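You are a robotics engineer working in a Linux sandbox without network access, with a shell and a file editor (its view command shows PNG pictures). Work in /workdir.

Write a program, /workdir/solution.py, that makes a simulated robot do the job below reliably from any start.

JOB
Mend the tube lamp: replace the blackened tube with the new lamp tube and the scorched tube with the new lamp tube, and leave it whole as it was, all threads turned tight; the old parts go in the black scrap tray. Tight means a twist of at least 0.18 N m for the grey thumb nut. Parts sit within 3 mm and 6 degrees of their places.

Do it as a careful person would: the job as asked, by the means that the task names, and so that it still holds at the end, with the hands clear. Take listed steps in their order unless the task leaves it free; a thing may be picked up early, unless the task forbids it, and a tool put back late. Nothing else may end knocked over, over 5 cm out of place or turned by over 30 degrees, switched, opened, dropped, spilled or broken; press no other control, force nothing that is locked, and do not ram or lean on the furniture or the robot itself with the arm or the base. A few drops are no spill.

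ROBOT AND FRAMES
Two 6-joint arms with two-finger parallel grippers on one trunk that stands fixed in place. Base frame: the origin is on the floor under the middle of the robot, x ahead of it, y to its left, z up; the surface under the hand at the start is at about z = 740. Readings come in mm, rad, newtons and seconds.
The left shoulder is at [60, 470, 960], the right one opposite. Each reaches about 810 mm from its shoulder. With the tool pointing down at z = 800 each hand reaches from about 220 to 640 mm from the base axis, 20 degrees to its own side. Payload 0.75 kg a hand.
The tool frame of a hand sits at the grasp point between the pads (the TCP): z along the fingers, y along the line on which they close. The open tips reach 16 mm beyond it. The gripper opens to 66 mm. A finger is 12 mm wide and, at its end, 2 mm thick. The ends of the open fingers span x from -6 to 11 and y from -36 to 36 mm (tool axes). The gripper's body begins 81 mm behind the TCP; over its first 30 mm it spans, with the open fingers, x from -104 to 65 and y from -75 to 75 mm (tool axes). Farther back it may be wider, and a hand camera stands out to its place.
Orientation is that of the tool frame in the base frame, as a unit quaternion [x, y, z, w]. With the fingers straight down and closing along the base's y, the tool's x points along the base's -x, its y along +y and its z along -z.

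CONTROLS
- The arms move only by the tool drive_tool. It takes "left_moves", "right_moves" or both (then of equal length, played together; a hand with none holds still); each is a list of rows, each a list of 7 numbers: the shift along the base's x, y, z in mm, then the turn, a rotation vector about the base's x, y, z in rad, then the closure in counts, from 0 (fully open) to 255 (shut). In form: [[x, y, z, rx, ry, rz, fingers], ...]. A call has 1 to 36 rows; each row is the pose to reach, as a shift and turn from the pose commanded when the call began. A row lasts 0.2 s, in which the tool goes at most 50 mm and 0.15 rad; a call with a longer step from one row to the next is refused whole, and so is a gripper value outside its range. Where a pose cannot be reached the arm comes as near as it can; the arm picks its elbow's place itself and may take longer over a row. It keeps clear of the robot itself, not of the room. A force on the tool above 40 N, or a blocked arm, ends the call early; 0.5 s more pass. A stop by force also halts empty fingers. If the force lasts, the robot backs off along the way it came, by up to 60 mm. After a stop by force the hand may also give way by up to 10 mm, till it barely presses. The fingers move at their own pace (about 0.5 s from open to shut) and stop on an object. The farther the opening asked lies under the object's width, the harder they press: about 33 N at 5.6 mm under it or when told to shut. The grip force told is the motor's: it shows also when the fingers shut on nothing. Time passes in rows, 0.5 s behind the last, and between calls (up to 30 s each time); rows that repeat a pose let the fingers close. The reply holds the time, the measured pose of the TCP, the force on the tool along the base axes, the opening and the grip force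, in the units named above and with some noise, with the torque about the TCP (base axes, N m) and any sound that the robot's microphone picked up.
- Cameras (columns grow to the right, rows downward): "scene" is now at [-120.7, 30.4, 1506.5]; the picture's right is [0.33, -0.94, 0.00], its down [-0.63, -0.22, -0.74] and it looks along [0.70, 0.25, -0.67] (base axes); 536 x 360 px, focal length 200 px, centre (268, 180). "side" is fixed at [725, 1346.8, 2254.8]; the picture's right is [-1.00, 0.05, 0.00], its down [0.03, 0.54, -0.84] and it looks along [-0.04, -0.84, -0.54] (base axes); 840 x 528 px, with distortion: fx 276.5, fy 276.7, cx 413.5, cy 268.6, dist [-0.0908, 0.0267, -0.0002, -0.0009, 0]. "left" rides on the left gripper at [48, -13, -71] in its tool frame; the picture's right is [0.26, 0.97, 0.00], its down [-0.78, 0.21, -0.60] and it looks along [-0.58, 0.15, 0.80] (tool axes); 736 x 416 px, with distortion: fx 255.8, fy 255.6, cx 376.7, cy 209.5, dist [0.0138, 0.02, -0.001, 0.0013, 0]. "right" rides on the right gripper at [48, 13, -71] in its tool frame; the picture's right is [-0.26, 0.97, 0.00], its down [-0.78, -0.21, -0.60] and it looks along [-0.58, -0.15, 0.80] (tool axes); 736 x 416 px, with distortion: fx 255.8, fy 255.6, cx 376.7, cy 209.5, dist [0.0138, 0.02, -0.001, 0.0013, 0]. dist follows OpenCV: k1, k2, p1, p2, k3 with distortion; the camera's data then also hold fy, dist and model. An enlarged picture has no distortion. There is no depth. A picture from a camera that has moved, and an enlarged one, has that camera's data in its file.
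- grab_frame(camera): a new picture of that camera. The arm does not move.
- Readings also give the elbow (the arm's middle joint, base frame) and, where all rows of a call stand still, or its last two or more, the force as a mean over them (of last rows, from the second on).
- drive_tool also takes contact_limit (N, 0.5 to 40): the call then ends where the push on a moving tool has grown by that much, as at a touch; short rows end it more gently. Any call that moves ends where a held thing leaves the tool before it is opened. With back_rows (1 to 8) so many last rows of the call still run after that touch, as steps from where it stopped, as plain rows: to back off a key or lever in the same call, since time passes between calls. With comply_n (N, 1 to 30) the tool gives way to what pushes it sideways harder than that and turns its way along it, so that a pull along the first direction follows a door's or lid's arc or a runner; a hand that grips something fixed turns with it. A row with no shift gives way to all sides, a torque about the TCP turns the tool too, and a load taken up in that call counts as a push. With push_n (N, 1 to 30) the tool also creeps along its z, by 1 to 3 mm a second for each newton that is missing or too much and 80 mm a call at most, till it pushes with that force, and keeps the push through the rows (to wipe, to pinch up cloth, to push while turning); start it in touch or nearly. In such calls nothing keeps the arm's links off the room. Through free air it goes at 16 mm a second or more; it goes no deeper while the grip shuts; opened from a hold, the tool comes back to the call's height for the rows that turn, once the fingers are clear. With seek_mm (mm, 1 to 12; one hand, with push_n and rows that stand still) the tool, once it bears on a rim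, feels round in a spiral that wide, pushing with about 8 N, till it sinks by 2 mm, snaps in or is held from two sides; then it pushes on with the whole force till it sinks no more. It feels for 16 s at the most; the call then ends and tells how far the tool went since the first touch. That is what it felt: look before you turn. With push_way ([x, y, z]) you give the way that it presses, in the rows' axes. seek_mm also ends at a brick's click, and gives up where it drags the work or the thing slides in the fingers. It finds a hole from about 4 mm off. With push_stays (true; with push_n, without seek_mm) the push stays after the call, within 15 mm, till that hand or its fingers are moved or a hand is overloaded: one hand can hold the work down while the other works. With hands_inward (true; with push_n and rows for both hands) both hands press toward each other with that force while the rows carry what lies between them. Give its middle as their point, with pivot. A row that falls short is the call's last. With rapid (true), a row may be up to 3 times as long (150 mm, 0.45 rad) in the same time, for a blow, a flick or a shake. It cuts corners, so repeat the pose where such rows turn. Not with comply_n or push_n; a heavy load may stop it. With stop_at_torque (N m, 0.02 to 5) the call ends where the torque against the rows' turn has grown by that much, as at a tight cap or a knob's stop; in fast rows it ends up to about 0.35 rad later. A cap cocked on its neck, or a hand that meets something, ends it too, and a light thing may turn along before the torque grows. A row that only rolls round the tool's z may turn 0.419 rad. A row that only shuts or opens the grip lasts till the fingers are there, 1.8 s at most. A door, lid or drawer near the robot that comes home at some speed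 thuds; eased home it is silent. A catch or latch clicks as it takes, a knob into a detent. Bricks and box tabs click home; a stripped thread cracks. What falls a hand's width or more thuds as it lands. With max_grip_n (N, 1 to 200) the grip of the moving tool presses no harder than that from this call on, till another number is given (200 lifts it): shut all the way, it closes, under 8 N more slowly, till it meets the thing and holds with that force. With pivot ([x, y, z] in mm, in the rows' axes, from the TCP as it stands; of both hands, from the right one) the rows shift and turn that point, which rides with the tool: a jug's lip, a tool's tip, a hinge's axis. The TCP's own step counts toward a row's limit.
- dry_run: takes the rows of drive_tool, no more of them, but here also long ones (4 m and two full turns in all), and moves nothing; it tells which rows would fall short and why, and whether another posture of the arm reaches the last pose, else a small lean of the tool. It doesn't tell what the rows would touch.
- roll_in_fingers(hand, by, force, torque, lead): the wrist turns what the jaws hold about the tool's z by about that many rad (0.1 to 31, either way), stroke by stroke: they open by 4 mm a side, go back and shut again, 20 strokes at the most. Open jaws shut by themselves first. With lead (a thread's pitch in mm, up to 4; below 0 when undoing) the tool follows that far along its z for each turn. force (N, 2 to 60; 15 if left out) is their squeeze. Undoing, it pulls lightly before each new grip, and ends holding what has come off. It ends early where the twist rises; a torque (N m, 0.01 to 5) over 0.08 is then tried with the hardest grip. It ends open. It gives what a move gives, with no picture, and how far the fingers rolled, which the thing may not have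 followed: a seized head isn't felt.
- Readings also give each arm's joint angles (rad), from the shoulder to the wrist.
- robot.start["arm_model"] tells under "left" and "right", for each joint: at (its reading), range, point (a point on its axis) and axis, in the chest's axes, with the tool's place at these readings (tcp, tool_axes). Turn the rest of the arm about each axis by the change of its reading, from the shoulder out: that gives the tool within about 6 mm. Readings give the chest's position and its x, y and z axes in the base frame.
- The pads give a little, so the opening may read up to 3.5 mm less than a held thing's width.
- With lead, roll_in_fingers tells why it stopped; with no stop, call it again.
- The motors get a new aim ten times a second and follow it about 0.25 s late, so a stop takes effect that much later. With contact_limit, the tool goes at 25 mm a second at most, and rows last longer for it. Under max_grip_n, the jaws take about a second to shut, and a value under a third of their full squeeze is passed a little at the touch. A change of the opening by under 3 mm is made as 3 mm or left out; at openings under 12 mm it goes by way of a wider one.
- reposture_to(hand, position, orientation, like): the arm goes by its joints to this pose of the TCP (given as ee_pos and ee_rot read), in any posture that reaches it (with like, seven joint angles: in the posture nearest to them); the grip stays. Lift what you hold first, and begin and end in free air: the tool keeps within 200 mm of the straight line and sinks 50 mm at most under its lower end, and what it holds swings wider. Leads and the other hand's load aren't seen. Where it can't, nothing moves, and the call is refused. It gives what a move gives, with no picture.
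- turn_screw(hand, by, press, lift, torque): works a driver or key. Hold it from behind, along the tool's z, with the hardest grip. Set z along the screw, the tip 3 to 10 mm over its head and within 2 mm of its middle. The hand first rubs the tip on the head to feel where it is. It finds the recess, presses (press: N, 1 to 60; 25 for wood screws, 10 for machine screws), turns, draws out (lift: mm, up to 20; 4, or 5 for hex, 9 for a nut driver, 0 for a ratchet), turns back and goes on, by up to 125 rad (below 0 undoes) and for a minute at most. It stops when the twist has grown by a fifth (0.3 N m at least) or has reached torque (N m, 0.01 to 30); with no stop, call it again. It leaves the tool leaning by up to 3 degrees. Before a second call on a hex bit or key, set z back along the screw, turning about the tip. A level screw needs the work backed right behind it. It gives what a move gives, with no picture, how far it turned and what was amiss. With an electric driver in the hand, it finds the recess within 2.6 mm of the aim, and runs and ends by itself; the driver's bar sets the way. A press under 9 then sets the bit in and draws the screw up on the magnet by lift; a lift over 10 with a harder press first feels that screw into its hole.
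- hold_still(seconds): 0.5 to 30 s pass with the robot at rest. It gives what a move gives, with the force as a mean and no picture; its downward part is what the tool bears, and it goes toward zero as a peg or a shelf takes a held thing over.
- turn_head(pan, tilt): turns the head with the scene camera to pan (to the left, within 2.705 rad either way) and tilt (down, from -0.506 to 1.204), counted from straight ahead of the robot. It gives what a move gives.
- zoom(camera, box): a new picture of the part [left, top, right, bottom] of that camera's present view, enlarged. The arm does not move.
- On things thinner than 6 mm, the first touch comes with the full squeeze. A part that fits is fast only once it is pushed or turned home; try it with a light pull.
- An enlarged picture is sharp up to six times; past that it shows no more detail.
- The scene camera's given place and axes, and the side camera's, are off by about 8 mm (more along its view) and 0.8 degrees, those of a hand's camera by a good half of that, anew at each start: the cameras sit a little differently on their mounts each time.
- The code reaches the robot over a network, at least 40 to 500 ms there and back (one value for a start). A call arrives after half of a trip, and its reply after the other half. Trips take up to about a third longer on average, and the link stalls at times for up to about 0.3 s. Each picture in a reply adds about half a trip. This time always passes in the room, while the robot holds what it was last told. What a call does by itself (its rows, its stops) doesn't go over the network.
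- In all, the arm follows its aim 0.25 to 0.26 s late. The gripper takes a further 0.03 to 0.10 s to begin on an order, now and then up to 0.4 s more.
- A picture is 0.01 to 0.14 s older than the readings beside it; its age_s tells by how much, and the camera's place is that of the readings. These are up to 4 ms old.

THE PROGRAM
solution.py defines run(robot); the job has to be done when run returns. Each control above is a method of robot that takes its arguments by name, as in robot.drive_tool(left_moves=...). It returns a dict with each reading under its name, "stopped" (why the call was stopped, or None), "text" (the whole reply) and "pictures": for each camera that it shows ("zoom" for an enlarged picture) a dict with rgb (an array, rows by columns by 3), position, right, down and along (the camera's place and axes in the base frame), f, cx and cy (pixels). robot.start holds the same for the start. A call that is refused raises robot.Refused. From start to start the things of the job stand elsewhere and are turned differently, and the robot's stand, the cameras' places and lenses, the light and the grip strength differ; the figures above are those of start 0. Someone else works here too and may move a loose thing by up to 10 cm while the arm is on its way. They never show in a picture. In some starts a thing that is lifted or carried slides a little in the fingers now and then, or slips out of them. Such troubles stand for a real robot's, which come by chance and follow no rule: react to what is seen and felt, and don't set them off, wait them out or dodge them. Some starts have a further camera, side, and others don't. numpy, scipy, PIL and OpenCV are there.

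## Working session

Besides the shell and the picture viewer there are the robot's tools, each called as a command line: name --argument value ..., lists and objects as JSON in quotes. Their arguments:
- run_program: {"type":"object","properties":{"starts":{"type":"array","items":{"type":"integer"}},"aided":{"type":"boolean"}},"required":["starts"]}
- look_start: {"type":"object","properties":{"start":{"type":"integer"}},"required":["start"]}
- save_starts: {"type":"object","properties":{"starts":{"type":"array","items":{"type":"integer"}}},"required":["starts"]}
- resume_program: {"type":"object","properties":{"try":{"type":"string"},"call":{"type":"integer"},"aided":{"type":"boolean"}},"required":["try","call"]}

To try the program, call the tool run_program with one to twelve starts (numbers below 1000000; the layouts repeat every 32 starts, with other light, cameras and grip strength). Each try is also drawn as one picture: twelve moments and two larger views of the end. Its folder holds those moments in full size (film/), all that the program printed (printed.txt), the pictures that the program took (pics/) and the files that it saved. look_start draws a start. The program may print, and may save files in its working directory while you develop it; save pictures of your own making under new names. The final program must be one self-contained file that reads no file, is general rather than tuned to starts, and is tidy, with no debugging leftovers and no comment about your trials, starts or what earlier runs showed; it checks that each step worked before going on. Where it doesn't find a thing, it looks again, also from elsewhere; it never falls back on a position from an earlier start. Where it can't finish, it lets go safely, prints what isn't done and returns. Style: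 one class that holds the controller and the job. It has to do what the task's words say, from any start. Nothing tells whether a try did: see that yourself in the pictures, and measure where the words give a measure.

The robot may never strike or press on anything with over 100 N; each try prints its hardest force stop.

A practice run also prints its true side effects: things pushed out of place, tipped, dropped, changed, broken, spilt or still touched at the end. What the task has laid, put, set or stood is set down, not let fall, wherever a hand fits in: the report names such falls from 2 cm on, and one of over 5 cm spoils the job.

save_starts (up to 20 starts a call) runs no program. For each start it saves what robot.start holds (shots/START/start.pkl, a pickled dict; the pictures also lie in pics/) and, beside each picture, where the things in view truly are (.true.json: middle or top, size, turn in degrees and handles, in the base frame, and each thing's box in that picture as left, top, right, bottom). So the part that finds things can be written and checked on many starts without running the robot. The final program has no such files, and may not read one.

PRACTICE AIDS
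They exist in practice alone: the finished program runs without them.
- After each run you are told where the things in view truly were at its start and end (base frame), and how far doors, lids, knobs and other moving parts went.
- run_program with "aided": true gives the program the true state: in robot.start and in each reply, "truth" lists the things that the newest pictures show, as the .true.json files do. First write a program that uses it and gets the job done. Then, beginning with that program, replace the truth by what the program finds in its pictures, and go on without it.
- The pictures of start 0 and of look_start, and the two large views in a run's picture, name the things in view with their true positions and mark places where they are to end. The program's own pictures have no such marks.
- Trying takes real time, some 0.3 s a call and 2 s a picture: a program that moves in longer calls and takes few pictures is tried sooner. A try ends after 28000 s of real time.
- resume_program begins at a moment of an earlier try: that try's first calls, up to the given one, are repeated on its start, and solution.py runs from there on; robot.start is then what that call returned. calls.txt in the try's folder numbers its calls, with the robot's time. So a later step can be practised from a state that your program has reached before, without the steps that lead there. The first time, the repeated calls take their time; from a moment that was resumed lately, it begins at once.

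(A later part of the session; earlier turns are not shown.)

```bash
cd /workdir && cat src/f_plan.py && cat src/c_models.py && cat t56.py
```

```text
    # ---- planning

    def room(self, *things):
        """The distance of each of the map's cells from the trays, the loose things and the given ones."""
        covered = [footprint(thing.pose, thing.box) for thing in (self.stock, self.scrap, *self.loose, *things)]
        return depths(~np.any(covered, 0))

    def from_lamp(self):
        return depths(~footprint(self.lamp.pose, LAMP_BOX))

    def hand_is_clear(self, poses, *obstacles):
        """For a stack of poses, whether the hand's body keeps off the lamp, the clutter and any (map, height) given."""
        body = hand_points(poses)[:, HAND_POINTS[:, 2] < -50]
        clear = np.ones(len(poses), bool)
        for distances, height in ((self.from_lamp(), 124), (self.from_clutter, 250), *obstacles):
            clear &= ((map_values(distances, body) > 12) | (body[..., 2] > TABLE + height)).all(1)
        return clear

    def holder_margin(self, lamps):
        """The right arm's margin for pressing on the middle of the lamp's rear housing."""
        place = facing(self.right, lamps @ shift(0, 125, FLANGE))
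        return np.max([self.lifted_margin(self.right, place @ pinch([0, 0, 0], 0, lean), 30) for lean in (35, 50)], 0)

    def holder_grip(self, socket, brace):
        """How the right hand best presses on the lamp, in line with a socket and clear of the left hand there."""
        arm, lamp, grips, worth = self.right, resting(self.lamp), [], []
        places = [shift(x, y, FLANGE) for x in range(-75, 116, 38) for y in (114 - brace, 128 - brace)]
        places += [shift(124, y, 88) for y in (-45, 45)]
        tilts = list(product(range(-40, 41, 20), range(20, 61, 10), (0, 90, -90, 150, -150)))
        for swing, lean, roll in tilts:
            tilt = hand([0, 0, 0], swing, lean) @ turn(Z, roll)
            tips = apply(tilt, TIPS)
            grips += list(facing(arm, lamp @ places) @ shift(*-tips[tips[:, 2].argmin()]) @ tilt)
            worth += [-abs(place[0, 3] - SOCKETS[socket][0, 3]) / 4 - abs(place[1, 3] - 100) / 20
                      - abs(swing) / 8 - ((lean - 30) / 8) ** 2 - abs(roll) / 50 for place in places]
        grips, worth = np.array(grips), worth + np.random.default_rng(self.tries).normal(0, 2 * self.tries, len(worth))
        worth -= 40 * np.maximum(abs(solve(arm, grips)[:, 5]) - 2.55, 0)
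        clear = self.hand_is_clear(grips, (self.room(), 80), (-self.from_edge, 45))
        margins = self.lifted_margin(arm, grips, 30)
        usable = np.flatnonzero(clear & (margins > 0))
        busy = [lamp @ SOCKETS[socket] @ shift(0, y, z) @ BASE_GRIP
                for y, z in ((2, 0), (-18, 0), (-18, 35), (0, 35), (-30, 70), (-30, 120))]
        if len(usable):
            gaps = hand_gaps(grips[usable], busy)
            best = (worth[usable] + 2 * np.minimum(gaps, 30) + 400 * np.minimum(margins[usable], 0.08)).argmax()
            g = inverse(lamp) @ grips[usable[best]]; print("holder", socket, apply(g, [5, 0, 16])[:2].round(), tilts[usable[best] // len(places)], gaps[best].round(), margins[usable[best]].round(2))  #D
            if gaps[best] > 18:
                return inverse(lamp) @ grips[usable[best]]
        return None

    def nut_margins(self, lamps, side):
        return np.array([self.lifted_margin(arm, facing(arm, lamps @ shift(side * STUD_X, 0, FLANGE)) @ NUT_GRIP, 30)
                         for arm in self.arms])

    def working_margin(self, lamps):
        """How well the arms reach all that they have to do on the lamp, for a stack of its poses."""
        margins = [self.lifted_margin(self.left, lamps @ socket @ shift(y=y) @ BASE_GRIP, 40)
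                   for socket in SOCKETS[::3] for y in (4, -18)]
        margins += [self.nut_margins(lamps, side).max(0) for side in SIDES]
        return np.min([*margins, self.holder_margin(lamps)], 0)

    def choose_grip(self, thing, *poses):
        """The arm and the grip that suit a thing best in all of these poses."""
        def worth(option):
            arm, grip = option
            return min(*self.lifted_margin(arm, np.array(poses) @ grip), 0.2) - 0.3 * (1 + grip[2, 2]) - 0.01 * arm.sign
        arm, grip = max(((arm, grip) for arm in self.arms for grip in thing.grips), key=worth)
        if self.margin(arm, np.array(poses) @ grip).min() < 0:
            raise RuntimeError(f"the {thing.name} is out of reach")
        return arm, grip

    def plate_margins(self, plate, poses):
        """The margins for holding the hood or the reflector, by arm and grip."""
        return np.array([self.lifted_margin(arm, poses @ grip, 70) for arm in self.arms for grip in plate.grips])

    def plate_places(self, plate, room, overhang):
        """The poses in which a plate can lie on the table, and how clear of other things each is."""
        roomy = (np.minimum(room, self.from_clutter) > 80) & (self.from_edge > 50)
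        points = MAP_POINTS[::2, ::2][roomy[::2, ::2]]
        places = arrange(points[points[:, 0] < 720] - plate.box[0][2] * Z, np.arange(-180, 180, 10))
        clear = np.min([least(self.from_clutter, places, plate.box) - 10, least(room, places, plate.box),
                        least(self.from_edge, places, plate.box) + overhang], 0)
        return places[clear > 5], clear[clear > 5]

    def way_is_clear(self, plate, start, end):
        """Whether a plate can be carried from one pose to the other without coming near the clutter."""
        arm, grip = self.choose_grip(plate, start, end)
        path = self.route(arm, solve(arm, start @ grip) - arm.offsets, end @ grip, 200, 1)
        poses = np.array([forward(arm, q + arm.offsets) for q in path]) @ inverse(grip)
        return least(self.from_clutter, poses, plate.box).min() > 15

    def lamp_can_slide(self, goal, room):
        """Whether the lamp gets to a pose without coming nearer to anything than it is now, or than is safe."""
        here = resting(self.lamp)
        steps = np.linspace(0, difference(goal, here), 9)
        poses = np.array([shift(*step[:3]) @ here @ rotation(step[3:]) for step in steps])
        gaps = least(np.minimum(room, self.from_clutter), poses, LAMP_BOX)
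        return gaps.min() >= min(gaps[0] - 2, 12)

    def plan_bench(self, stay):
        """Where the lamp is best worked on (None: where it is), and where its hood can wait meanwhile.

        stay is what it is worth, in mm of dragging, to leave the lamp where it stands."""
        here, room = resting(self.lamp), self.room()
        steps = np.array([[x, y, 0] for x in range(-150, 151, 10) for y in range(-300, 201, 10)])
        lamps = np.concatenate([[here], arrange(here[:3, 3] + steps, yaw_of(here) + np.arange(-70, 21, 10))])
        cost = np.linalg.norm(lamps[:, :2, 3] - here[:2, 3], axis=1)
        cost += 3 * np.degrees(np.arccos(np.clip(lamps[:, :2, 0] @ here[:2, 0], -1, 1)))
        cost += 1.2 * np.maximum(waist_lever(self.left, lamps) - 250, 0)
        spare = np.min([least(self.from_clutter, lamps, LAMP_BOX) - 10, least(self.from_edge, lamps, LAMP_BOX),
                        least(room, lamps, LAMP_BOX) - 35, 100 * self.working_margin(lamps) - 2], 0)
        spare[0] = min(least(room, lamps[:1], LAMP_BOX)[0] - 35, 100 * self.working_margin(here) - 2)
        cost[1:] += 12 * np.maximum(12 - spare[1:], 0)
        cost[0] += (150 - 40 * spare[0]) * (spare[0] < 0) - stay

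        hoods, clear = self.plate_places(self.hood, room, 40)
        reaches = self.plate_margins(self.hood, hoods) > 0.08

        plans = []
        for k in np.argsort(cost)[:250]:
            if plans and cost[k] > min(plan.cost for plan in plans):
                break
            usable = np.flatnonzero(reaches[self.plate_margins(self.hood, lamps[k]) > (0.12 if k else 0.03)].any(0))
            if not len(usable) or not self.lamp_can_slide(lamps[k], room):
                continue
            from_lamp = depths(~footprint(lamps[k], LAMP_BOX)) - 6 * (k > 0)
            gap = np.minimum(clear[usable], least(from_lamp, hoods[usable], HOOD_BOX))
            extra = 8 * np.maximum(28 - gap, 0) + np.linalg.norm(hoods[usable, :2, 3] - lamps[k][:2, 3], axis=1) / 20
            for j in shortlist(extra):
                if gap[j] > 5 and self.way_is_clear(self.hood, lamps[k], hoods[usable[j]]):
                    plans.append(Record(lamp=lamps[k] if k else None, hood=hoods[usable[j]], cost=cost[k] + extra[j]))
                    plans[-1].gap, plans[-1].spare = gap[j], spare[k]  #D
                    break
        if not plans:
            raise RuntimeError("there is no room for the hood")
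        return min(plans, key=lambda plan: plan.cost)

    def reflector_place(self):
        """Where the reflector can wait: on the table if there is room, else on the hood."""
        plate, lamp = self.reflector, resting(self.lamp)
        places, clear = self.plate_places(plate, self.room(self.lamp, Record(pose=self.hood.place, box=HOOD_BOX)), 0)
        reached = (self.plate_margins(plate, places) > 0.08)[self.plate_margins(plate, lamp) > 0.03].any(0)
        places, clear = places[reached], clear[reached]
        for k in shortlist(8 * np.maximum(30 - clear, 0) + np.linalg.norm(places[:, :2, 3] - lamp[:2, 3], axis=1) / 20):
            if clear[k] > 10 and self.way_is_clear(plate, lamp, places[k]):
                print("reflector place", places[k][:2, 3], clear[k].round())  #D
                return places[k]
        return None

    def nut_place(self, arm):
        """A bare spot near the arm's hand where a nut is out of the way and the hand has room round it."""
        plates = [Record(pose=plate.place, box=plate.box)
                  for plate in (self.hood, self.reflector) if plate.place is not None]
        from_tall = np.minimum(self.from_lamp(), self.from_clutter)[::2, ::2].ravel()
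        from_low = np.minimum(self.room(*plates) - 10, self.from_edge)[::2, ::2].ravel()
        places = facing(arm, arrange(MAP_POINTS[::2, ::2].reshape(-1, 3), [0]))
        clear = np.min([from_tall - 110, from_low - 35, 50 * self.lifted_margin(arm, places @ NUT_GRIP, 80) - 5], 0)
        far = np.linalg.norm(places[:, :3, 3] - self.tool(arm)[:3, 3], axis=1)
        best = (np.minimum(clear, 15) + np.minimum(from_tall, 170) / 20 - far / 100).argmax()
        print("nut place", places[best][:2, 3], clear[best].round(), from_tall[best].round())  #D
        return places[best]

    def nut_grip(self, nut):
        """A grip on a loose nut, as upright as the things round it allow; another one at each try."""
        grips = np.array([pinch(3 * Z, heading, lean) for lean in (0, 20, -20, 35)
                          for heading in sorted(range(-150, 151, 30), key=abs)])
        usable = grips[self.hand_is_clear(nut.pose @ grips) & (self.lifted_margin(nut.arm, nut.pose @ grips) > 0.03)]
        if not len(usable):
            raise InterruptedError("the hand can't get at the nut")
        return usable[self.tries % len(usable)]

    def bare_place(self, arm):
        """A spot of the table where the hand can leave whatever it carries."""
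        thing = arm.thing
        room = np.min([self.room(self.lamp), self.from_edge, self.from_clutter - 40], 0)
        places = arrange(MAP_POINTS[::4, ::4].reshape(-1, 3) - thing.box[0][2] * Z, range(0, 360, 20))
        reach = 150 * self.lifted_margin(arm, places @ inverse(arm.held))
        return places[np.minimum(least(room, places, thing.box), reach).argmax()]


# ---------------------------------------------------------------- the things
# The lamp's frame, which its seated hood and reflector share, has its origin on the table between the two studs,
# x to the lamp's right and y to its rear.

SIDES = (-1, 1)
STUD_X, STUD_TOP, FLANGE = 122.0, 119.0, 108.0
NUT_WIDTH, NUT_HEIGHT = 24.5, 14.0
BASE_WIDTH, GLASS_WIDTH = 30.8, 25.5
SLOTS = [shift(x, 60, 22) for x in (-29, 29)]
SOCKETS = [shift(x, 85, 66) for x in (-75, -25, 25, 75)]
LAMP_BOX = (-135, -87, 0), (135, 153, 118)
HOOD_BOX = (-133, -85, 88.5), (133, 85, 134)
REFLECTOR_BOX = (-113, -75, 57), (113, 75, 99)
TRAY_BOX = (-66, -105, 0), (66, 105, 29)
TUBE_BOX = (-16, -140, -10), (16, 13, 10)
NUT_BOX = (-13, -13, 0), (13, 13, 14)


def finger_model(width):
    edges, inner = [], width / 2
    for s in SIDES:
        edges += [line([-2.7, s * (inner + 0.4), 12], [-22.9, s * (inner + 5.9), -44], [Z], 30, kind="outline"),
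                  line([8.7, s * (inner + 2.8), 14.2], [15.1, s * (inner + 16), -17], [Z], 24, kind="outline"),
                  line([0.1, s * inner, 15.95], [6.9, s * inner, 15.95], [Z], 8, kind="outline")]
    return model(edges)


def finger_hulls(width):
    blade = [[-1, -0.7, 17], [10.5, -0.7, 17], [10.5, 3, 17], [17, 16, -14], [20, 22, -35], [19, 4.5, -35],
             [-29, 6, -58], [-29, 20, -58]]
    root = [[18, 5, -30], [18, 28, -30], [25, 5, -38], [25, 28, -38], [27, 6, -50], [27, 32, -50],
            [22, 7, -62], [26, 45, -64], [-29, 7, -62], [-29, 45, -62]]
    return [(np.array(hull) + [TIPS[0, 0], width / 2, 0]) * [1, s, 1] for s in SIDES for hull in (blade, root)]


def box_edges(low, high, radius=0.0, pitch=3.0):
    """The twelve edges of a box, rounded by a radius."""
    middle, half = (np.array(low) + high) / 2, (np.array(high) - low) / 2 - radius
    edges = []
    for along, a, b in ((X, Y, Z), (Y, Z, X), (Z, X, Y)):
        count = max(3, int(2 * round(half @ along) / pitch))
        for s, t in product(SIDES, SIDES):
            edges.append(line(middle + half * (s * a + t * b - along), middle + half * (s * a + t * b + along),
                              [s * a, t * b], count, radius=radius))
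    return edges


def hood_edges():
    """Two flat flanges, an arch between them, a lip all round and a handle on top."""
    wide, deep, seam, arch, lip = 132.3, 83.7, 110.0, 7.6, 89.0
    across = np.linspace(-0.97, 0.97, 40)
    edges = []
    for s in SIDES:
        edges += [line([s * wide, -deep, FLANGE], [s * wide, deep, FLANGE], [Z, s * X], 30),
                  line([s * wide, -deep, lip], [s * wide, deep, lip], [s * X], 20),
                  line([s * seam, -deep, FLANGE], [s * seam, deep, FLANGE], [Z], 24, kind="seam"),
                  line([-36.5, s * 5.1, 130], [36.5, s * 5.1, 130], [Z, s * Y], 14, radius=4),
                  line([s * 35.5, -7.1, 130], [s * 35.5, 7.1, 130], [Z, s * X], 4, radius=4),
                  edge(np.c_[across * seam, 0 * across + s * deep, FLANGE + arch * (1 - across ** 2)], X, [Z, s * Y]),
                  line([-wide, s * deep, lip], [wide, s * deep, lip], [s * Y], 40)]
        edges += [line([s * seam, t * deep, FLANGE], [s * wide, t * deep, FLANGE], [Z, t * Y], 5) for t in SIDES]
    solids = [([-wide, -deep, lip], [wide, deep, FLANGE]), ([-39.5, -9.1, 110], [39.5, 9.1, 133]),
              ([-70, -deep, 100], [70, deep, FLANGE + 0.7 * arch])]
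    return edges, solids


def rear_edges():
    """The housing behind the hood, with the label on its top."""
    wide, back, top, label = 130.6, 149.1, 108.3, 100.2
    edges = [line([3 - wide, back - 2, top - 2], [wide - 3, back - 2, top - 2], [Z, Y], 40, radius=2)]
    edges += [line([-label, y, top], [label, y, top], [Z], 30) for y in (96.2, 141.2)]
    for s in SIDES:
        edges += [line([s * (wide - 2), 86.7, top - 2], [s * (wide - 2), back - 3, top - 2], [Z, s * X], 12, radius=2),
                  line([s * label, 96.2, top], [s * label, 141.2, top], [Z], 8)]
    return edges, [([-wide, 82.7, 0], [wide, back, top])]


def frame_edges():
    """The side walls with their studs, and the bar across the front."""
    outer, inner, deep, top = 132.0, 113.6, 84.0, 87.7
    edges = [line([-outer, -deep, top], [outer, -deep, top], [Z, -Y], 40),
             line([-105, -76.7, 88.5], [105, -76.7, 88.5], [Z, Y], 34)]
    solids = [([-outer, -deep, 80], [outer, -76.7, 88.5])]
    for s in SIDES:
        edges += [line([s * outer, -deep, top], [s * outer, deep, top], [Z, s * X], 30),
                  line([s * inner, -75, top], [s * inner, 80, top], [Z, -s * X], 30)]
        edges += [line([s * STUD_X, 0, top + 4], [s * STUD_X, 0, STUD_TOP - 1], [ZERO], 6, radius=3 * t, kind="outline")
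                  for t in SIDES]
        solids.append(np.sort([[s * inner, -deep, 0], [s * outer, deep, top]], 0))
    return edges, solids


def tube_edges(with_plug=False):
    """The tube, with the origin where its plug leaves its base and the plug along y."""
    base, plug = ([-16, -24, -10], [16, 0, 10]), ([-6.6, 0, -5.4], [6.6, 13, 5.4])
    edges = box_edges(*base, radius=3, pitch=2.7) + box_edges(*plug, pitch=2.7) * with_plug
    glass = []
    for x in (-7.2, 7.2):
        edges += [line([x, -26, 0], [x, -135, 0], [ZERO], 24, radius=6 * t, kind="outline") for t in SIDES]
        edges.append(line([x - 3, -137, 0], [x + 3, -137, 0], [-Y], 3, radius=3, kind="outline"))
        glass.append(([x - 4.6, -138, -4.6], [x + 4.6, -24, 4.6]))
    return edges, [base, plug, *glass]


def reflector_edges():
    wide, deep, top = 112.8, 74.6, 84.5
    handle = [-25, -4, top], [25, 4, 98.9]
    edges = box_edges(*handle)
    for s in SIDES:
        edges += [line([s * wide, -deep, top], [s * wide, deep, top], [Z], 30),
                  line([-wide, s * deep, top], [wide, s * deep, top], [Z], 44)]
    return edges, [handle]


def moved(edges, solids, offset):
    return [{**e, "points": e["points"] + offset} for e in edges], [np.array(s) + offset for s in solids]


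def assembly(parts, centre):
    return model(sum((edges for edges, _ in parts), []), sum((solids for _, solids in parts), []), centre)


def closed_lamp():
    return assembly([hood_edges(), rear_edges()], (0, 0, FLANGE))


def open_lamp(sockets=(), reflector=False):
    """The lamp without its hood, with its reflector or with tubes in the given sockets."""
    tubes = [moved(*tube_edges(), SOCKETS[k][:3, 3]) for k in sockets]
    return assembly([frame_edges(), rear_edges(), *tubes] + [reflector_edges()] * reflector, (0, 20, 88))


def hood_model():
    edges, solids = hood_edges()
    return model(edges + [ring([s * STUD_X, 0, FLANGE], 3.2, 10) for s in SIDES], solids, (0, 0, FLANGE))


def reflector_model():
    return model(*reflector_edges(), (0, 0, 86))


def tube_model(with_plug=True):
    return model(*tube_edges(with_plug), (0, -12, 0))


def nut_model():
    return model([ring(NUT_HEIGHT * Z, NUT_WIDTH / 2, 32), ring(NUT_HEIGHT * Z, 3.3, 10)], centre=NUT_HEIGHT * Z)


def scrap_model():
    """The black tray: the inside of its rim and the outside of its foot."""
    edges = []
    for out, half, length in ((X, 64, 104), (Y, 104, 64)):
        for way in (-out, out):
            along = (length - 10) * np.cross(Z, way)
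            for middle, face in ((half * way + 29 * Z, 0.15 * Z - way), ((half - 0.5) * way, way)):
                edges.append(line(middle - along, middle + along, [face], round(length / 20) * 8, kind="rim"))
    return model(edges, centre=(0, 0, 29))


def stock_model():
    """The blue tray with the new tubes in it."""
    edges = []
    for across, along, half, length in ((X, Y, 65, 90), (Y, X, 100, 55)):
        for out in (-across, across):
            for inset, z, faces in ((0, 11.5, [Z, out]), (3, 11.5, [Z, -out]), (2, 0, [out])):
                middle = (half - inset) * out + z * Z
                edges.append(line(middle - length * along, middle + length * along, faces, length // 3 + 3))
    return assembly([(edges, []), *[moved(*tube_edges(with_plug=True), slot[:3, 3]) for slot in SLOTS]], (0, 0, 20))
from off2 import *
data=pickle.load(open('nutdata.pkl','rb'))
Vs=[(view(d['e']),view(d['e2'])) for d in data]
def rim(z,r,n,faces):
    a=np.arange(n)*2*np.pi/n; rad=np.c_[np.cos(a),np.sin(a),0*a]
    return edge(z*Z+r*rad,np.cross(Z,rad),[rad if f is None else f for f in faces])
def sil(z,r,n,up):
    e=rim(z,r,n,[up*Z,None]); e['radius'][:]=0.01; return e
def test(name,shape,reaches):
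    out=[]
    for d,vs in zip(data,Vs):
        row=[]
        for v in vs:
            g=v.tool@shift(*d['held'][:3,3])@turn(Y,180)
            f=track([v],shape,g,(9,9,9,.3,.3,.1),reaches); row+=[*((inverse(v.tool)@f.pose)[:3,3]-d['true']),f.share]
        out.append(row)
    o=np.array(out)[1:]; print(name,reaches,'mean',o.mean(0).round(2).tolist(),'sd',o.std(0).round(2).tolist()); return o
if __name__=='__main__':
  hole=ring(14*Z,3.3,10)
  for re_ in ((7,4,3),(7,7,7),(10,10,10)):
    test('old',nut_model(),re_)
    test('61',model([ring(14*Z,12.4,61),hole],centre=14*Z),re_)
    test('sil',model([sil(13.5,12.6,61,1),sil(0,12.6,61,-1),hole],centre=14*Z),re_)
    test('near',model([sil(13.5,12.6,61,1),hole],centre=14*Z),re_)
    test('hole',model([ring(14*Z,3.3,20)],centre=14*Z),re_)
```

```bash
cd /workdir && cat src/b_vision.py && cat t57.py && cat off2.py && cat dev/x61.py && cat mk.sh && sed -n 268,279p src/g_job.py
```

```text
# ---------------------------------------------------------------- edge models and pictures

def edge(points, along, faces, radius=0.0, kind="edge"):
    """Samples of one edge. kind: edge, seam (a dark line), rim (dark to its left) or outline (of a cylinder)."""
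    points = np.array(points, float)
    spread, fill = partial(np.full, points.shape, dtype=float), partial(np.full, len(points))
    return dict(points=points, along=spread(along), face1=spread(faces[0]), face2=spread(faces[-1]),
                radius=fill(float(radius)), pitch=fill(np.linalg.norm(np.diff(points, axis=0), axis=1).mean()),
                seam=fill(kind == "seam"), rim=fill(kind == "rim"), outline=fill(kind == "outline"))


def line(start, end, faces, count, **options):
    start, end = np.array(start, float), np.array(end, float)
    steps = (np.arange(count)[:, None] + 0.5) / count
    return edge(start + steps * (end - start), unit(end - start), faces, **options)


def ring(centre, radius, count):
    angles = np.arange(count) * 2 * np.pi / count
    radial = np.c_[np.cos(angles), np.sin(angles), 0 * angles]
    return edge(centre + radius * radial, np.cross(Z, radial), [Z])


def model(edges, solids=(), centre=(0, 0, 0)):
    fields = {key: np.concatenate([e[key] for e in edges]) for key in edges[0]}
    return Record(solids=[np.array(s, float) for s in solids], centre=np.array(centre, float), **fields)


def hidden(points, eye, solids):
    sight = eye - points
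    sight[abs(sight) < 1e-6] = 1e-6
    length = np.linalg.norm(sight, axis=1)
    result = np.zeros(len(points), bool)
    for low, high in solids:
        a, b = (low + 0.7 - points) / sight, (high - 0.7 - points) / sight
        enter, leave = np.minimum(a, b).max(1), np.maximum(a, b).min(1)
        result |= (leave > np.maximum(enter, 0)) & (enter < 1) & (leave * length > 1.5)
    return result


def seen_from(shape, eye):
    """The model's edge points as they appear from an eye, and which of them show."""
    sight = unit(eye - shape.points)
    a, b = (sight * shape.face1).sum(1), (sight * shape.face2).sum(1)
    outward = unit(np.cross(sight, shape.along))
    outward *= np.where(((shape.face1 + shape.face2) * outward).sum(1) < 0, -1, 1)[:, None]
    shows = np.where(shape.radius != 0, (np.minimum(a, b) < 0.1) & (np.maximum(a, b) > -0.1),
                     np.maximum(a, b) > 0.08) | shape.outline
    points = shape.points + outward * shape.radius[:, None]
    return points, shows & ~hidden(points, eye, shape.solids)


def make_view(picture, pose):
    image = cv2.GaussianBlur(np.ascontiguousarray(picture["rgb"], np.uint8), (0, 0), 0.8)
    return Record(pose=pose, image=image, size=np.array(image.shape[1::-1]),
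                  focal=np.array([picture["f"], picture.get("fy", picture["f"])], float),
                  centre=np.array([picture["cx"], picture["cy"]]) - 0.5,
                  lens=np.array(picture.get("dist", np.zeros(5)), float),
                  blocked=np.zeros(image.shape[:2], np.uint8))


def pixels(view, points):
    local = apply(inverse(view.pose), points)
    depth = np.maximum(local[..., 2], 2.0)
    x, y, k = local[..., 0] / depth, local[..., 1] / depth, view.lens
    r = np.minimum(x * x + y * y, 4)
    scale = 1 + r * (k[0] + r * k[1])
    return np.stack([x * scale + 2 * k[2] * x * y + k[3] * (r + 2 * x * x),
                     y * scale + k[2] * (r + 2 * y * y) + 2 * k[3] * x * y], -1) * view.focal + view.centre


def in_picture(view, spots, margin=4):
    return ((spots > margin) & (spots < view.size - 1 - margin)).all(-1)


def is_clear(view, spots):
    cells = np.clip(spots, 0, view.size - 1).astype(int)
    return in_picture(view, spots) & (view.blocked[cells[..., 1], cells[..., 0]] == 0)


def block(view, points):
    """Mark what the convex hull of the points covers in a view."""
    spots = np.clip(pixels(view, points), -20000, 20000)
    cv2.fillConvexPoly(view.blocked, cv2.convexHull(spots.astype(np.int32)), 1)


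def project(view, shape, pose):
    points, shows = seen_from(shape, apply(inverse(pose), view.pose[:3, 3]))
    world = apply(pose, points)
    depth = apply(inverse(view.pose), world)[:, 2]
    spots = pixels(view, world)
    tangent = pixels(view, world + shape.along @ pose[:3, :3].T) - spots
    length = np.linalg.norm(tangent, axis=1)
    index = np.flatnonzero(shows & (depth > 20) & (length * depth > 0.2 * view.focal[0]) & in_picture(view, spots))
    return Record(total=shows.sum(), points=points[index], spots=spots[index], clear=is_clear(view, spots[index]),
                  normal=unit(tangent[index])[:, ::-1] * [-1, 1], seam=shape.seam[index], rim=shape.rim[index],
                  weight=np.minimum(1, length * shape.pitch / 5)[index])


def find_edges(view, samples, reach):
    """The four strongest edges across each sample: their places along its normal, and a belief in each."""
    steps = np.arange(-reach - 2, reach + 3)
    grid = (samples.spots[:, None] + steps[:, None] * samples.normal[:, None]).astype(np.float32)
    side = (samples.normal[:, None, ::-1] * [1, -1]).astype(np.float32)
    profile = np.mean([cv2.remap(view.image, grid + k * side, None, cv2.INTER_LINEAR, borderMode=cv2.BORDER_REPLICATE)
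                       for k in (-3, -1.5, 0, 1.5, 3)], axis=0, dtype=np.float32)
    blocked = cv2.remap(view.blocked, grid, None, cv2.INTER_NEAREST, borderValue=1)[:, 2:-2]
    grey = np.pad(profile.mean(2), ((0, 0), (1, 1)), "edge")
    strength = np.where(samples.seam[:, None], np.minimum(grey[:, 4:], grey[:, :-4]) - grey[:, 2:-2],
                        np.linalg.norm(profile[:, 2:] - profile[:, :-2], axis=2) / 2)
    strength = np.where(samples.rim[:, None], grey[:, 3:-1] - grey[:, 1:-3] - 8, strength)
    a, b, c = strength[:, :-2], strength[:, 1:-1], strength[:, 2:]
    peaks = np.where((b >= a) & (b > c) & (b > 2) & (blocked == 0), b, 0) * samples.clear[:, None]
    places = steps[2:-2] + 0.5 * (a - c) / np.minimum(a - 2 * b + c, -1e-6)
    best = np.argsort(-peaks, axis=1)[:, :4]
    peaks = np.take_along_axis(peaks, best, 1)
    samples.found = (samples.spots * samples.normal).sum(1)[:, None] + np.take_along_axis(places, best, 1)
    samples.belief = peaks / (peaks + 5)
    samples.washed_out = profile.min((1, 2)) > 240


def track(views, shape, guess, doubt, reaches=(14, 7, 4, 3), start=None):
    """Fit a model's pose to the edges in the views. doubt: mm and degrees along the model's axes.

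    The result tells the share of the edges in view that match, and how much of the whole model they cover."""
    prior = np.diag(1 / np.r_[doubt[:3], np.radians(doubt[3:])] ** 2)
    pose = guess if start is None else start
    offset = about(-shape.centre, inverse(guess) @ pose)
    x = np.r_[offset[:3, 3], rotvec(offset)]
    for reach in reaches:
        used = [(view, project(view, shape, pose)) for view in views]
        used = [(view, s) for view, s in used if s.clear.sum() > 3]
        if not used:
            return Record(pose=guess, score=0.0, share=0.0, support=0.0, cover=0.0, spread=np.array(doubt))
        for view, s in used:
            find_edges(view, s, reach)
        for blur in np.geomspace(reach * 0.6, max(reach * 0.22, 0.7), 5):
            matrix, pull = prior.copy(), -prior @ x
            for view, s in used:
                probes = s.points + np.vstack([np.zeros(3), 0.1 * np.eye(3)])[:, None]
                across = (pixels(view, apply(pose, probes)) * s.normal).sum(2)
                slope = (across[1:] - across[0]).T / 0.1
                s.rows = np.c_[slope, np.cross(s.points - shape.centre, slope)]
                s.miss = s.found - across[0][:, None]
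                match = s.belief * np.exp(-0.5 * (s.miss / blur) ** 2)
                s.match = match / (match.sum(1)[:, None] + 0.15)
                weight = 0.3 * s.weight / blur ** 2
                matrix += s.rows.T @ (s.rows * (weight * s.match.sum(1))[:, None])
                pull += s.rows.T @ (weight * (s.match * s.miss).sum(1))
            x = x + np.linalg.solve(matrix, pull)
            pose = guess @ about(shape.centre, shift(*x[:3]) @ rotation(x[3:]))
    match = np.concatenate([s.match.max(1) for _, s in used])
    weight = np.concatenate([s.weight * s.clear for _, s in used])
    weight[np.concatenate([s.washed_out for _, s in used]) & (match < 0.5)] *= 0.25
    support = weight @ (match > 0.5)
    return Record(pose=pose, score=weight @ (1.5 * match - 0.5) - 0.5 * x @ prior @ x, support=support,
                  share=support / weight.sum(), cover=(match > 0.5).sum() / sum(s.total for _, s in used),
                  spread=np.sqrt(np.diag(np.linalg.inv(matrix))) * [1, 1, 1, 57.3, 57.3, 57.3])


def edge_maps(image, blocked, blur):
    """For eight directions, how much of an edge with that normal lies near each pixel."""
    gx, gy = cv2.Sobel(image, cv2.CV_32F, 1, 0) / 8, cv2.Sobel(image, cv2.CV_32F, 0, 1) / 8
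    total = np.sqrt((gx ** 2 + gy ** 2).sum(2))
    maps = []
    for angle in np.arange(8) * np.pi / 8:
        part = np.linalg.norm(gx * np.float32(np.cos(angle)) + gy * np.float32(np.sin(angle)), axis=2)
        part = np.where((part > 0.93 * total) & (blocked == 0), part / (part + 6), 0).astype(np.float32)
        maps.append(cv2.GaussianBlur(cv2.dilate(part, np.ones((3, 3))), (0, 0), blur))
    return np.array(maps)


def direction_bins(normals):
    return np.round(np.arctan2(normals[:, 1], normals[:, 0]) / np.pi * 8).astype(int) % 8


def peaks_of(score, count, apart=9):
    rows, columns = np.nonzero(score == cv2.dilate(score, np.ones((apart, apart))))
    order = np.argsort(-score[rows, columns])[:count]
    return list(zip(rows[order], columns[order]))


def best_of(fits):
    return max(fits, key=lambda fit: fit.score, default=None)


def locate(view, shape, guess, doubt, reach=30, swing=False):
    """Like track, but first slides the model over the picture by up to `reach` pixels.

    With swing, the camera's own turn is in doubt as well as the thing's place."""
    maps = np.pad(edge_maps(view.image, view.blocked, 2), ((0, 0), (reach, reach), (reach, reach)))
    eye, centre = view.pose[:3, 3], apply(guess, shape.centre)
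    sight, leeway = unit(centre - eye), guess[:3, :3] * doubt[:3]
    slope = (pixels(view, centre + 0.01 * leeway.T) - pixels(view, centre)).T / 0.01
    gain = leeway @ np.linalg.pinv(slope)
    depth_step = sight * min(10, 1 / norm(np.linalg.solve(leeway, sight)))
    starts = []
    for nearer in (0, -1, 1):
        for spin in (0, -doubt[5], doubt[5]):
            base = shift(*nearer * depth_step) @ guess @ about(shape.centre, turn(Z, spin))
            s = project(view, shape, base)
            score = np.zeros((2 * reach + 1, 2 * reach + 1), np.float32)
            for (u, v), k, weight in zip(s.spots.astype(int) + reach, direction_bins(s.normal), s.weight):
                score += weight * maps[k, v - reach:v + reach + 1, u - reach:u + reach + 1]
            for v, u in peaks_of(score, 3):
                slide = gain @ [u - reach, v - reach]
                starts.append((score[v, u], shift(*slide) @ base))
                if swing:
                    pan = rotation(np.cross(sight, unit(centre + slide - eye)))
                    starts.append((score[v, u], about(eye, pan) @ base))
    starts = [guess] + [pose for _, pose in sorted(starts, key=lambda start: -start[0])[:16 if swing else 8]]
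    fit = best_of(track([view], shape, guess, doubt, (8, 4, 3), start) for start in starts)
    return best_of([fit, track([view], shape, guess, doubt, start=fit.pose)])


def top_view(view, height, low, high, cell):
    """The view laid on a level plane: the picture, and where it shows nothing."""
    xs, ys = np.meshgrid(np.arange(low[0], high[0], cell), np.arange(low[1], high[1], cell))
    points = np.dstack([xs, ys, np.full(xs.shape, height)])
    spots = pixels(view, points)
    steep = unit(view.pose[:3, 3] - points)[..., 2] > 0.5
    shown = is_clear(view, spots) & steep & (apply(inverse(view.pose), points)[..., 2] > 20)
    return cv2.remap(view.image, spots.astype(np.float32), None, cv2.INTER_LINEAR), (~shown).astype(np.uint8)


def search(view, shape, low, high, yaws, cell, count, floor=TABLE):
    """Places where a model might stand on a floor, from a view laid on the plane of its top."""
    level = shape.centre[2]
    points, shows = seen_from(shape, shape.centre + 2000 * Z)
    shows &= (abs(points[:, 2] - level) < 10) & (abs(shape.along[:, 2]) < 0.5)
    margin = int(np.linalg.norm(points[shows, :2], axis=1).max() / cell) + 2
    image, blind = top_view(view, floor + level, np.array(low) - margin * cell, np.array(high) + margin * cell, cell)
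    blind = cv2.dilate(blind, np.ones((3, 3)))
    maps = np.where(blind, np.float32(0.08), edge_maps(image, blind, 1.5))
    height, width = np.array(blind.shape) - 2 * margin
    scores = np.zeros((len(yaws), height, width), np.float32)
    for score, yaw in zip(scores, yaws):
        spots = np.round(apply(turn(Z, yaw), points[shows])[:, :2] / cell).astype(int) + margin
        bins = direction_bins(apply(turn(Z, yaw + 90), shape.along[shows]))
        for (u, v), k, pitch in zip(spots, bins, shape.pitch[shows]):
            score += np.float32(pitch) * maps[k, v:v + height, u:u + width]
    return [shift(low[0] + u * cell, low[1] + v * cell, floor) @ turn(Z, yaws[scores[:, v, u].argmax()])
            for v, u in peaks_of(scores.max(0), count, 5)]


def tint(colours):
    """Redness and yellowness, whatever the brightness."""
    return -np.diff(np.log(np.asarray(colours) + 8.0), axis=-1)


def wood_likeness(views, lamp):
    """For one camera's views laid on the table: near 1 where they show wood, less elsewhere, nan where blind."""
    label = apply(lamp, [[s * 115, y, FLANGE] for s in SIDES for y in (105, 120, 135)])
    white = np.median(tint(np.concatenate([sample(view, label) for view in views] + [[[200] * 3]])), axis=0)
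    tints = []
    for view in views:
        view = Record(**{**vars(view), "blocked": view.blocked.copy()})
        block(view, apply(lamp, corners(*LAMP_BOX)))
        image, blind = top_view(view, TABLE, MAP_LOW, MAP_HIGH, MAP_CELL)
        tints.append(np.where((blind | (image.min(2) > 215))[..., None], np.nan, tint(image) - white))
    tints = np.array(tints, np.float32)
    middle = tints[:, (abs(MAP_POINTS[..., :2] - [450, 150]) < [150, 500]).all(2)].reshape(-1, 2)
    wood = np.median(middle[middle[:, 1] > np.nanmedian(middle[:, 1])], axis=0)
    return (tints @ wood - abs(tints @ [wood[1], -wood[0]])) / (wood @ wood)


def sample(view, points):
    spots = pixels(view, points)
    cells = spots[is_clear(view, spots)].round().astype(int)
    return view.image[cells[:, 1], cells[:, 0]]

from t56 import *
o=test('sil',model([sil(13.5,12.72,61,1),sil(0,12.72,61,-1),ring(14*Z,3.3,10)],centre=14*Z),(14,7,4,3))
ims=[]; cache={}
for d,r in zip(data[1:],o):
    V=cache.setdefault(d['run'],views(d['run'])); n=max(k for k in V if k<d['e']['n']); e=V[n]; v=view(e)
    block(v,apply(v.tool@shift(*d['true'])@turn(Y,180),np.r_[ring(0*Z,13,20)['points'],ring(14*Z,13,20)['points']]))
    lamp=v.pose@e['items'][-1][1]; side=np.sign(apply(inverse(lamp),v.tool[:3,3])[0])
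    stud=model([line([0,0,1],[0,0,10],[ZERO],8,radius=3*t,kind='outline') for t in SIDES]+[sil(10.5,2.9,16,1),sil(0,3.2,16,-1)],centre=5*Z)
    g=lamp@shift(side*STUD_X,0,FLANGE); f=track([v],stud,g,(1.5,1.5,.1,.1,.1,.1),(4,3)); off=(inverse(g)@f.pose)[:3,3]
    t2=forward(v.arm,d['e2']['q']+d['e2']['offsets']); res=lamp[:3,:3].T@t2[:3,:3]@((r[:3]+r[4:7])/2)
    print(d['run'][-3:],e['arm'][0],int(side),'res tool',(r[:3]+r[4:7])/2,'lamp',res[:2],'stud',off[:2],round(f.share,2),round(f.support))
    if len(ims)<12 and len(cache)%2:
        c=pixels(v,apply(g,[0,0,5])).astype(int); im=cv2.resize(v.picture['rgb'][c[1]-25:c[1]+25,c[0]-25:c[0]+25,::-1],None,fx=5,fy=5,interpolation=cv2.INTER_CUBIC)
        for p in project(v,stud,f.pose).spots: cv2.circle(im,tuple(np.int32((p-c+25+.5)*5-.5)),1,(0,0,255),-1)
        ims.append(im)
sheet(ims,6)
from lib import *
import pickle, glob, os, time
ARMS={n:Record(name=n,sign=g,shoulder=np.array([60.,-470*g,960])) for n,g in (('left',-1),('right',1))}
def views(run):
    """n -> view (with .entry)"""
    L=pickle.load(open(f'runs/{run}/log.pkl','rb'))['views']; fs=sorted(glob.glob(f'runs/{run}/pics/*.png')+glob.glob(f'runs/{run}/pics/*.jpg'))
    import json
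    pos={}
    for f in fs:
        j=os.path.splitext(f)[0]+'.json'
        if os.path.exists(j): pos.setdefault(tuple(np.round(json.load(open(j))['position'],1)),[]).append(f)
    out={}
    for e in L:
        c=pos.get(tuple(np.round(e['picture']['position'],1)))
        if c: e['file']=c.pop(0) if len(c)>1 else c[0]; out[e['n']]=e
    return out
def view(e,masked=True):
    p=dict(e['picture'],rgb=cv2.imread(e['file'])[...,::-1].copy()); arm=ARMS[e['arm']]
    tool=forward(arm,e['q']+e['offsets']); v=make_view(p,tool@e['camera']); v.tool,v.width,v.picture,v.arm,v.n=tool,e['width'],p,arm,e['n']
    if masked: Mender.mask_fingers(None,v)
    return v
def sheet(ims,cols=2,name='v/a.png'):
    ims=list(ims)+[0*ims[0]]*(-len(ims)%cols); cv2.imwrite(name,np.vstack([np.hstack(ims[i:i+cols]) for i in range(0,len(ims),cols)]))
def run(robot):
    develop(robot, lambda m: m.attempt(m.refit_plate, m.reflector))
#!/bin/bash
# usage: mk.sh dev/xN.py [state.pkl] -> solution.py with dev tail
cat src/[a-y]_*.py dev/devlib.py > lib.py; cp lib.py solution.py
if [ -n "$2" ]; then python3 -c "
import base64,zlib,sys; print('STATE=%r'%base64.b64encode(zlib.compress(open('$2','rb').read())))" >> solution.py; fi
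cat $1 >> solution.py; python3 -m py_compile solution.py

    # ---- hood and reflector

    def remove_plate(self, plate):
        arm = self.holder_of(plate)
        place = resting(self.hood) @ shift(z=52) if plate.place is None else plate.place
        if not arm:
            arm, grip = self.choose_grip(plate, resting(self.lamp if plate.mounted else plate), place)
            if plate.mounted:
                self.close_in(arm, self.lamp, grip, plate.width + 22)
                plate.pose = self.lamp.pose
                self.grasp(arm, plate)
```

```bash
cd /workdir && cat dev/devlib.py && for s in 213 203; do echo == $s; grep -n CHECKPOINT runs/044_start$s/out.txt; done
```

```text
# ---- dev only
import pickle, time, sys, contextlib, traceback, base64, zlib
np.set_printoptions(precision=1, suppress=True, linewidth=190)
def draw(view, items, sc=1):
    im = cv2.resize(cv2.cvtColor(view.picture['rgb'], cv2.COLOR_RGB2BGR), None, fx=sc, fy=sc, interpolation=cv2.INTER_CUBIC)
    for shape, pose in items:
        s = project(view, shape, pose)
        if not len(s.spots): continue
        find_edges(view, s, 3); miss = abs(s.found - (s.spots * s.normal).sum(1)[:, None]); good = ((miss < 1.3) & (s.belief > 0)).any(1)
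        for p, g, c in zip(s.spots, good, s.clear):
            if c: cv2.circle(im, tuple(np.int32(((p + .5) * sc - .5) * 16)), 13, (0, 170, 0) if g else (0, 0, 255), -1, cv2.LINE_AA, 4)
    return im
class Dev(Mender):
    def __init__(s, robot):
        s.truth = robot.start.get('truth'); s.ncall = 0; s.log = []; s.moves = []
        class Tap:
            start = robot.start
            Refused = robot.Refused
            def __getattr__(t, name):
                def f(**k):
                    s.ncall += 1
                    r = getattr(robot, name)(**k)
                    if r.get('truth'): s.truth = r['truth']
                    extra = [l for l in r['text'].split('\n') if not l.startswith(('time_s', 'left_', 'right_', 'chest', 'head pan', 'picture', 'stops so far')) and 'joints allow' not in l and l.strip()]
                    if extra and name != 'grab_frame': print(f'    <{s.ncall}>', ' '.join(extra)[:200])
                    return r
                return f
        super().__init__(Tap())
    def look(s, arm, masked=True):
        v = super().look(arm, masked)
        v.n = s.ncall
        p = {k: x for k, x in v.picture.items() if k != 'rgb'}
        s.log.append(dict(n=s.ncall, arm=arm.name, q=v.q, offsets=arm.offsets.copy(), camera=arm.camera.copy(), width=v.width, picture=p, held=arm.held if arm.thing else None, lamp=s.lamp and s.lamp.pose, items=[]))
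        return v
    def note(s, arm, goal, free):
        r = s.reading
        s.moves.append(dict(n=s.ncall, arm=arm.name, q=s.joints(arm), goal=goal, cmd=arm.command.copy(), way=arm.way.copy(), free=free, F=r[arm.name + '_wrist_force'], T=r[arm.name + '_torque']))
    def debug(s, tag, view, shape, fit, before):
        d = inverse(before @ shift(*shape.centre)) @ fit.pose @ shift(*shape.centre)
        print(f'  [{view.n}] {view.arm.name[0]} {tag} share {fit.share:.2f} sup {fit.support:.0f} sc {fit.score:.0f} cov {fit.cover:.2f} sp {max(fit.spread[:2]):.1f} moved', d[:3, 3], np.degrees(rotvec(d)))
        for e in s.log:
            if e['n'] == view.n: e['items'].append((tag, inverse(view.pose) @ fit.pose))
        cv2.imwrite(f'd{view.n:04d}_{tag.replace(" ", "_")}.jpg', draw(view, [(shape, fit.pose)]))
    def show(s, arm, tag='', frame=np.eye(4)):
        r = s.reading; T = inverse(frame) @ s.tool(arm); h = arm.name
        print(f"[{s.ncall}] {h[0]} {tag} t={r['time_s']:.0f} p={T[:3,3]} F={np.array(r[h+'_wrist_force'])} Tz={r[h+'_torque'][2]} w={r[h+'_gripper_width']} f={r[h+'_finger_force']}")
    def tubes(s, tag, name='lamp tube'):
        if s.truth is None: return
        T = s.truth or []
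        L = [t for t in T if t['name'] == 'tube lamp']
        print('   TRUTH', tag, L and (L[0]['centre'], L[0]['yaw']), L and [(apply(inverse(shift(*L[0]['centre']) @ turn(Z, L[0]['yaw'])), t['centre']).round().tolist(), t['yaw'], t['tilt']) for t in T if t['name'] == name])
    def checkpoint(s, name):
        st = {k: v for k, v in s.__dict__.items() if k not in ('robot', 'reading', 'views', 'moves', 'log', 'truth', 'replies')}
        pickle.dump(st, open(f'state_{name}.pkl', 'wb')); print('CHECKPOINT', name, s.ncall, s.reading['time_s'])
    def restore(s):
        n = s.ncall; s.__dict__.update(pickle.loads(zlib.decompress(base64.b64decode(STATE)))); s.ncall += n
        for t in [s.lamp, s.hood, s.reflector, s.stock, s.scrap, *getattr(s, 'nuts', [])]:
            if t: vars(t).update({**vars(make_thing('', 0, 0, t.pose)), **vars(t)})
        if s.reflector: s.reflector.way, s.hood.way = REFLECTOR_WAY, HOOD_WAY
    def dump(s):
        pickle.dump(dict(views=s.log, moves=s.moves), open('log.pkl', 'wb'))
def develop(robot, *steps):
    with open('out.txt', 'w', buffering=1) as out, contextlib.redirect_stdout(out):
        m = Dev(robot)
        try:
            if 'STATE' in globals(): m.restore()
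            for step in steps:
                step(m) if callable(step) else (getattr(m, step)(), m.checkpoint(step))
            print('ALL DONE')
        except Exception: traceback.print_exc(file=out)
        finally: m.dump()
== 213
4:CHECKPOINT survey 68 144.4
5:CHECKPOINT map_table 68 144.4
16:CHECKPOINT arrange_bench 85 213.1
67:CHECKPOINT nuts 214 503.5
87:CHECKPOINT open_up 255 605.6
176:CHECKPOINT black 424 941.5
242:CHECKPOINT scorc 540 1197.6
243:CHECKPOINT change_tubes 543 1208.2
260:CHECKPOINT reflector 575 1282.6
275:CHECKPOINT hood 604 1351.7
== 203
4:CHECKPOINT survey 68 143.6
5:CHECKPOINT map_table 68 143.6
7:CHECKPOINT arrange_bench 68 143.6
57:CHECKPOINT nuts 194 458.7
76:CHECKPOINT open_up 231 548.7
171:CHECKPOINT black 365 852.5
255:CHECKPOINT scorc 497 1143.8
256:CHECKPOINT change_tubes 499 1151.8
274:CHECKPOINT reflector 533 1229.8
336:CHECKPOINT hood 652 1475.2
```

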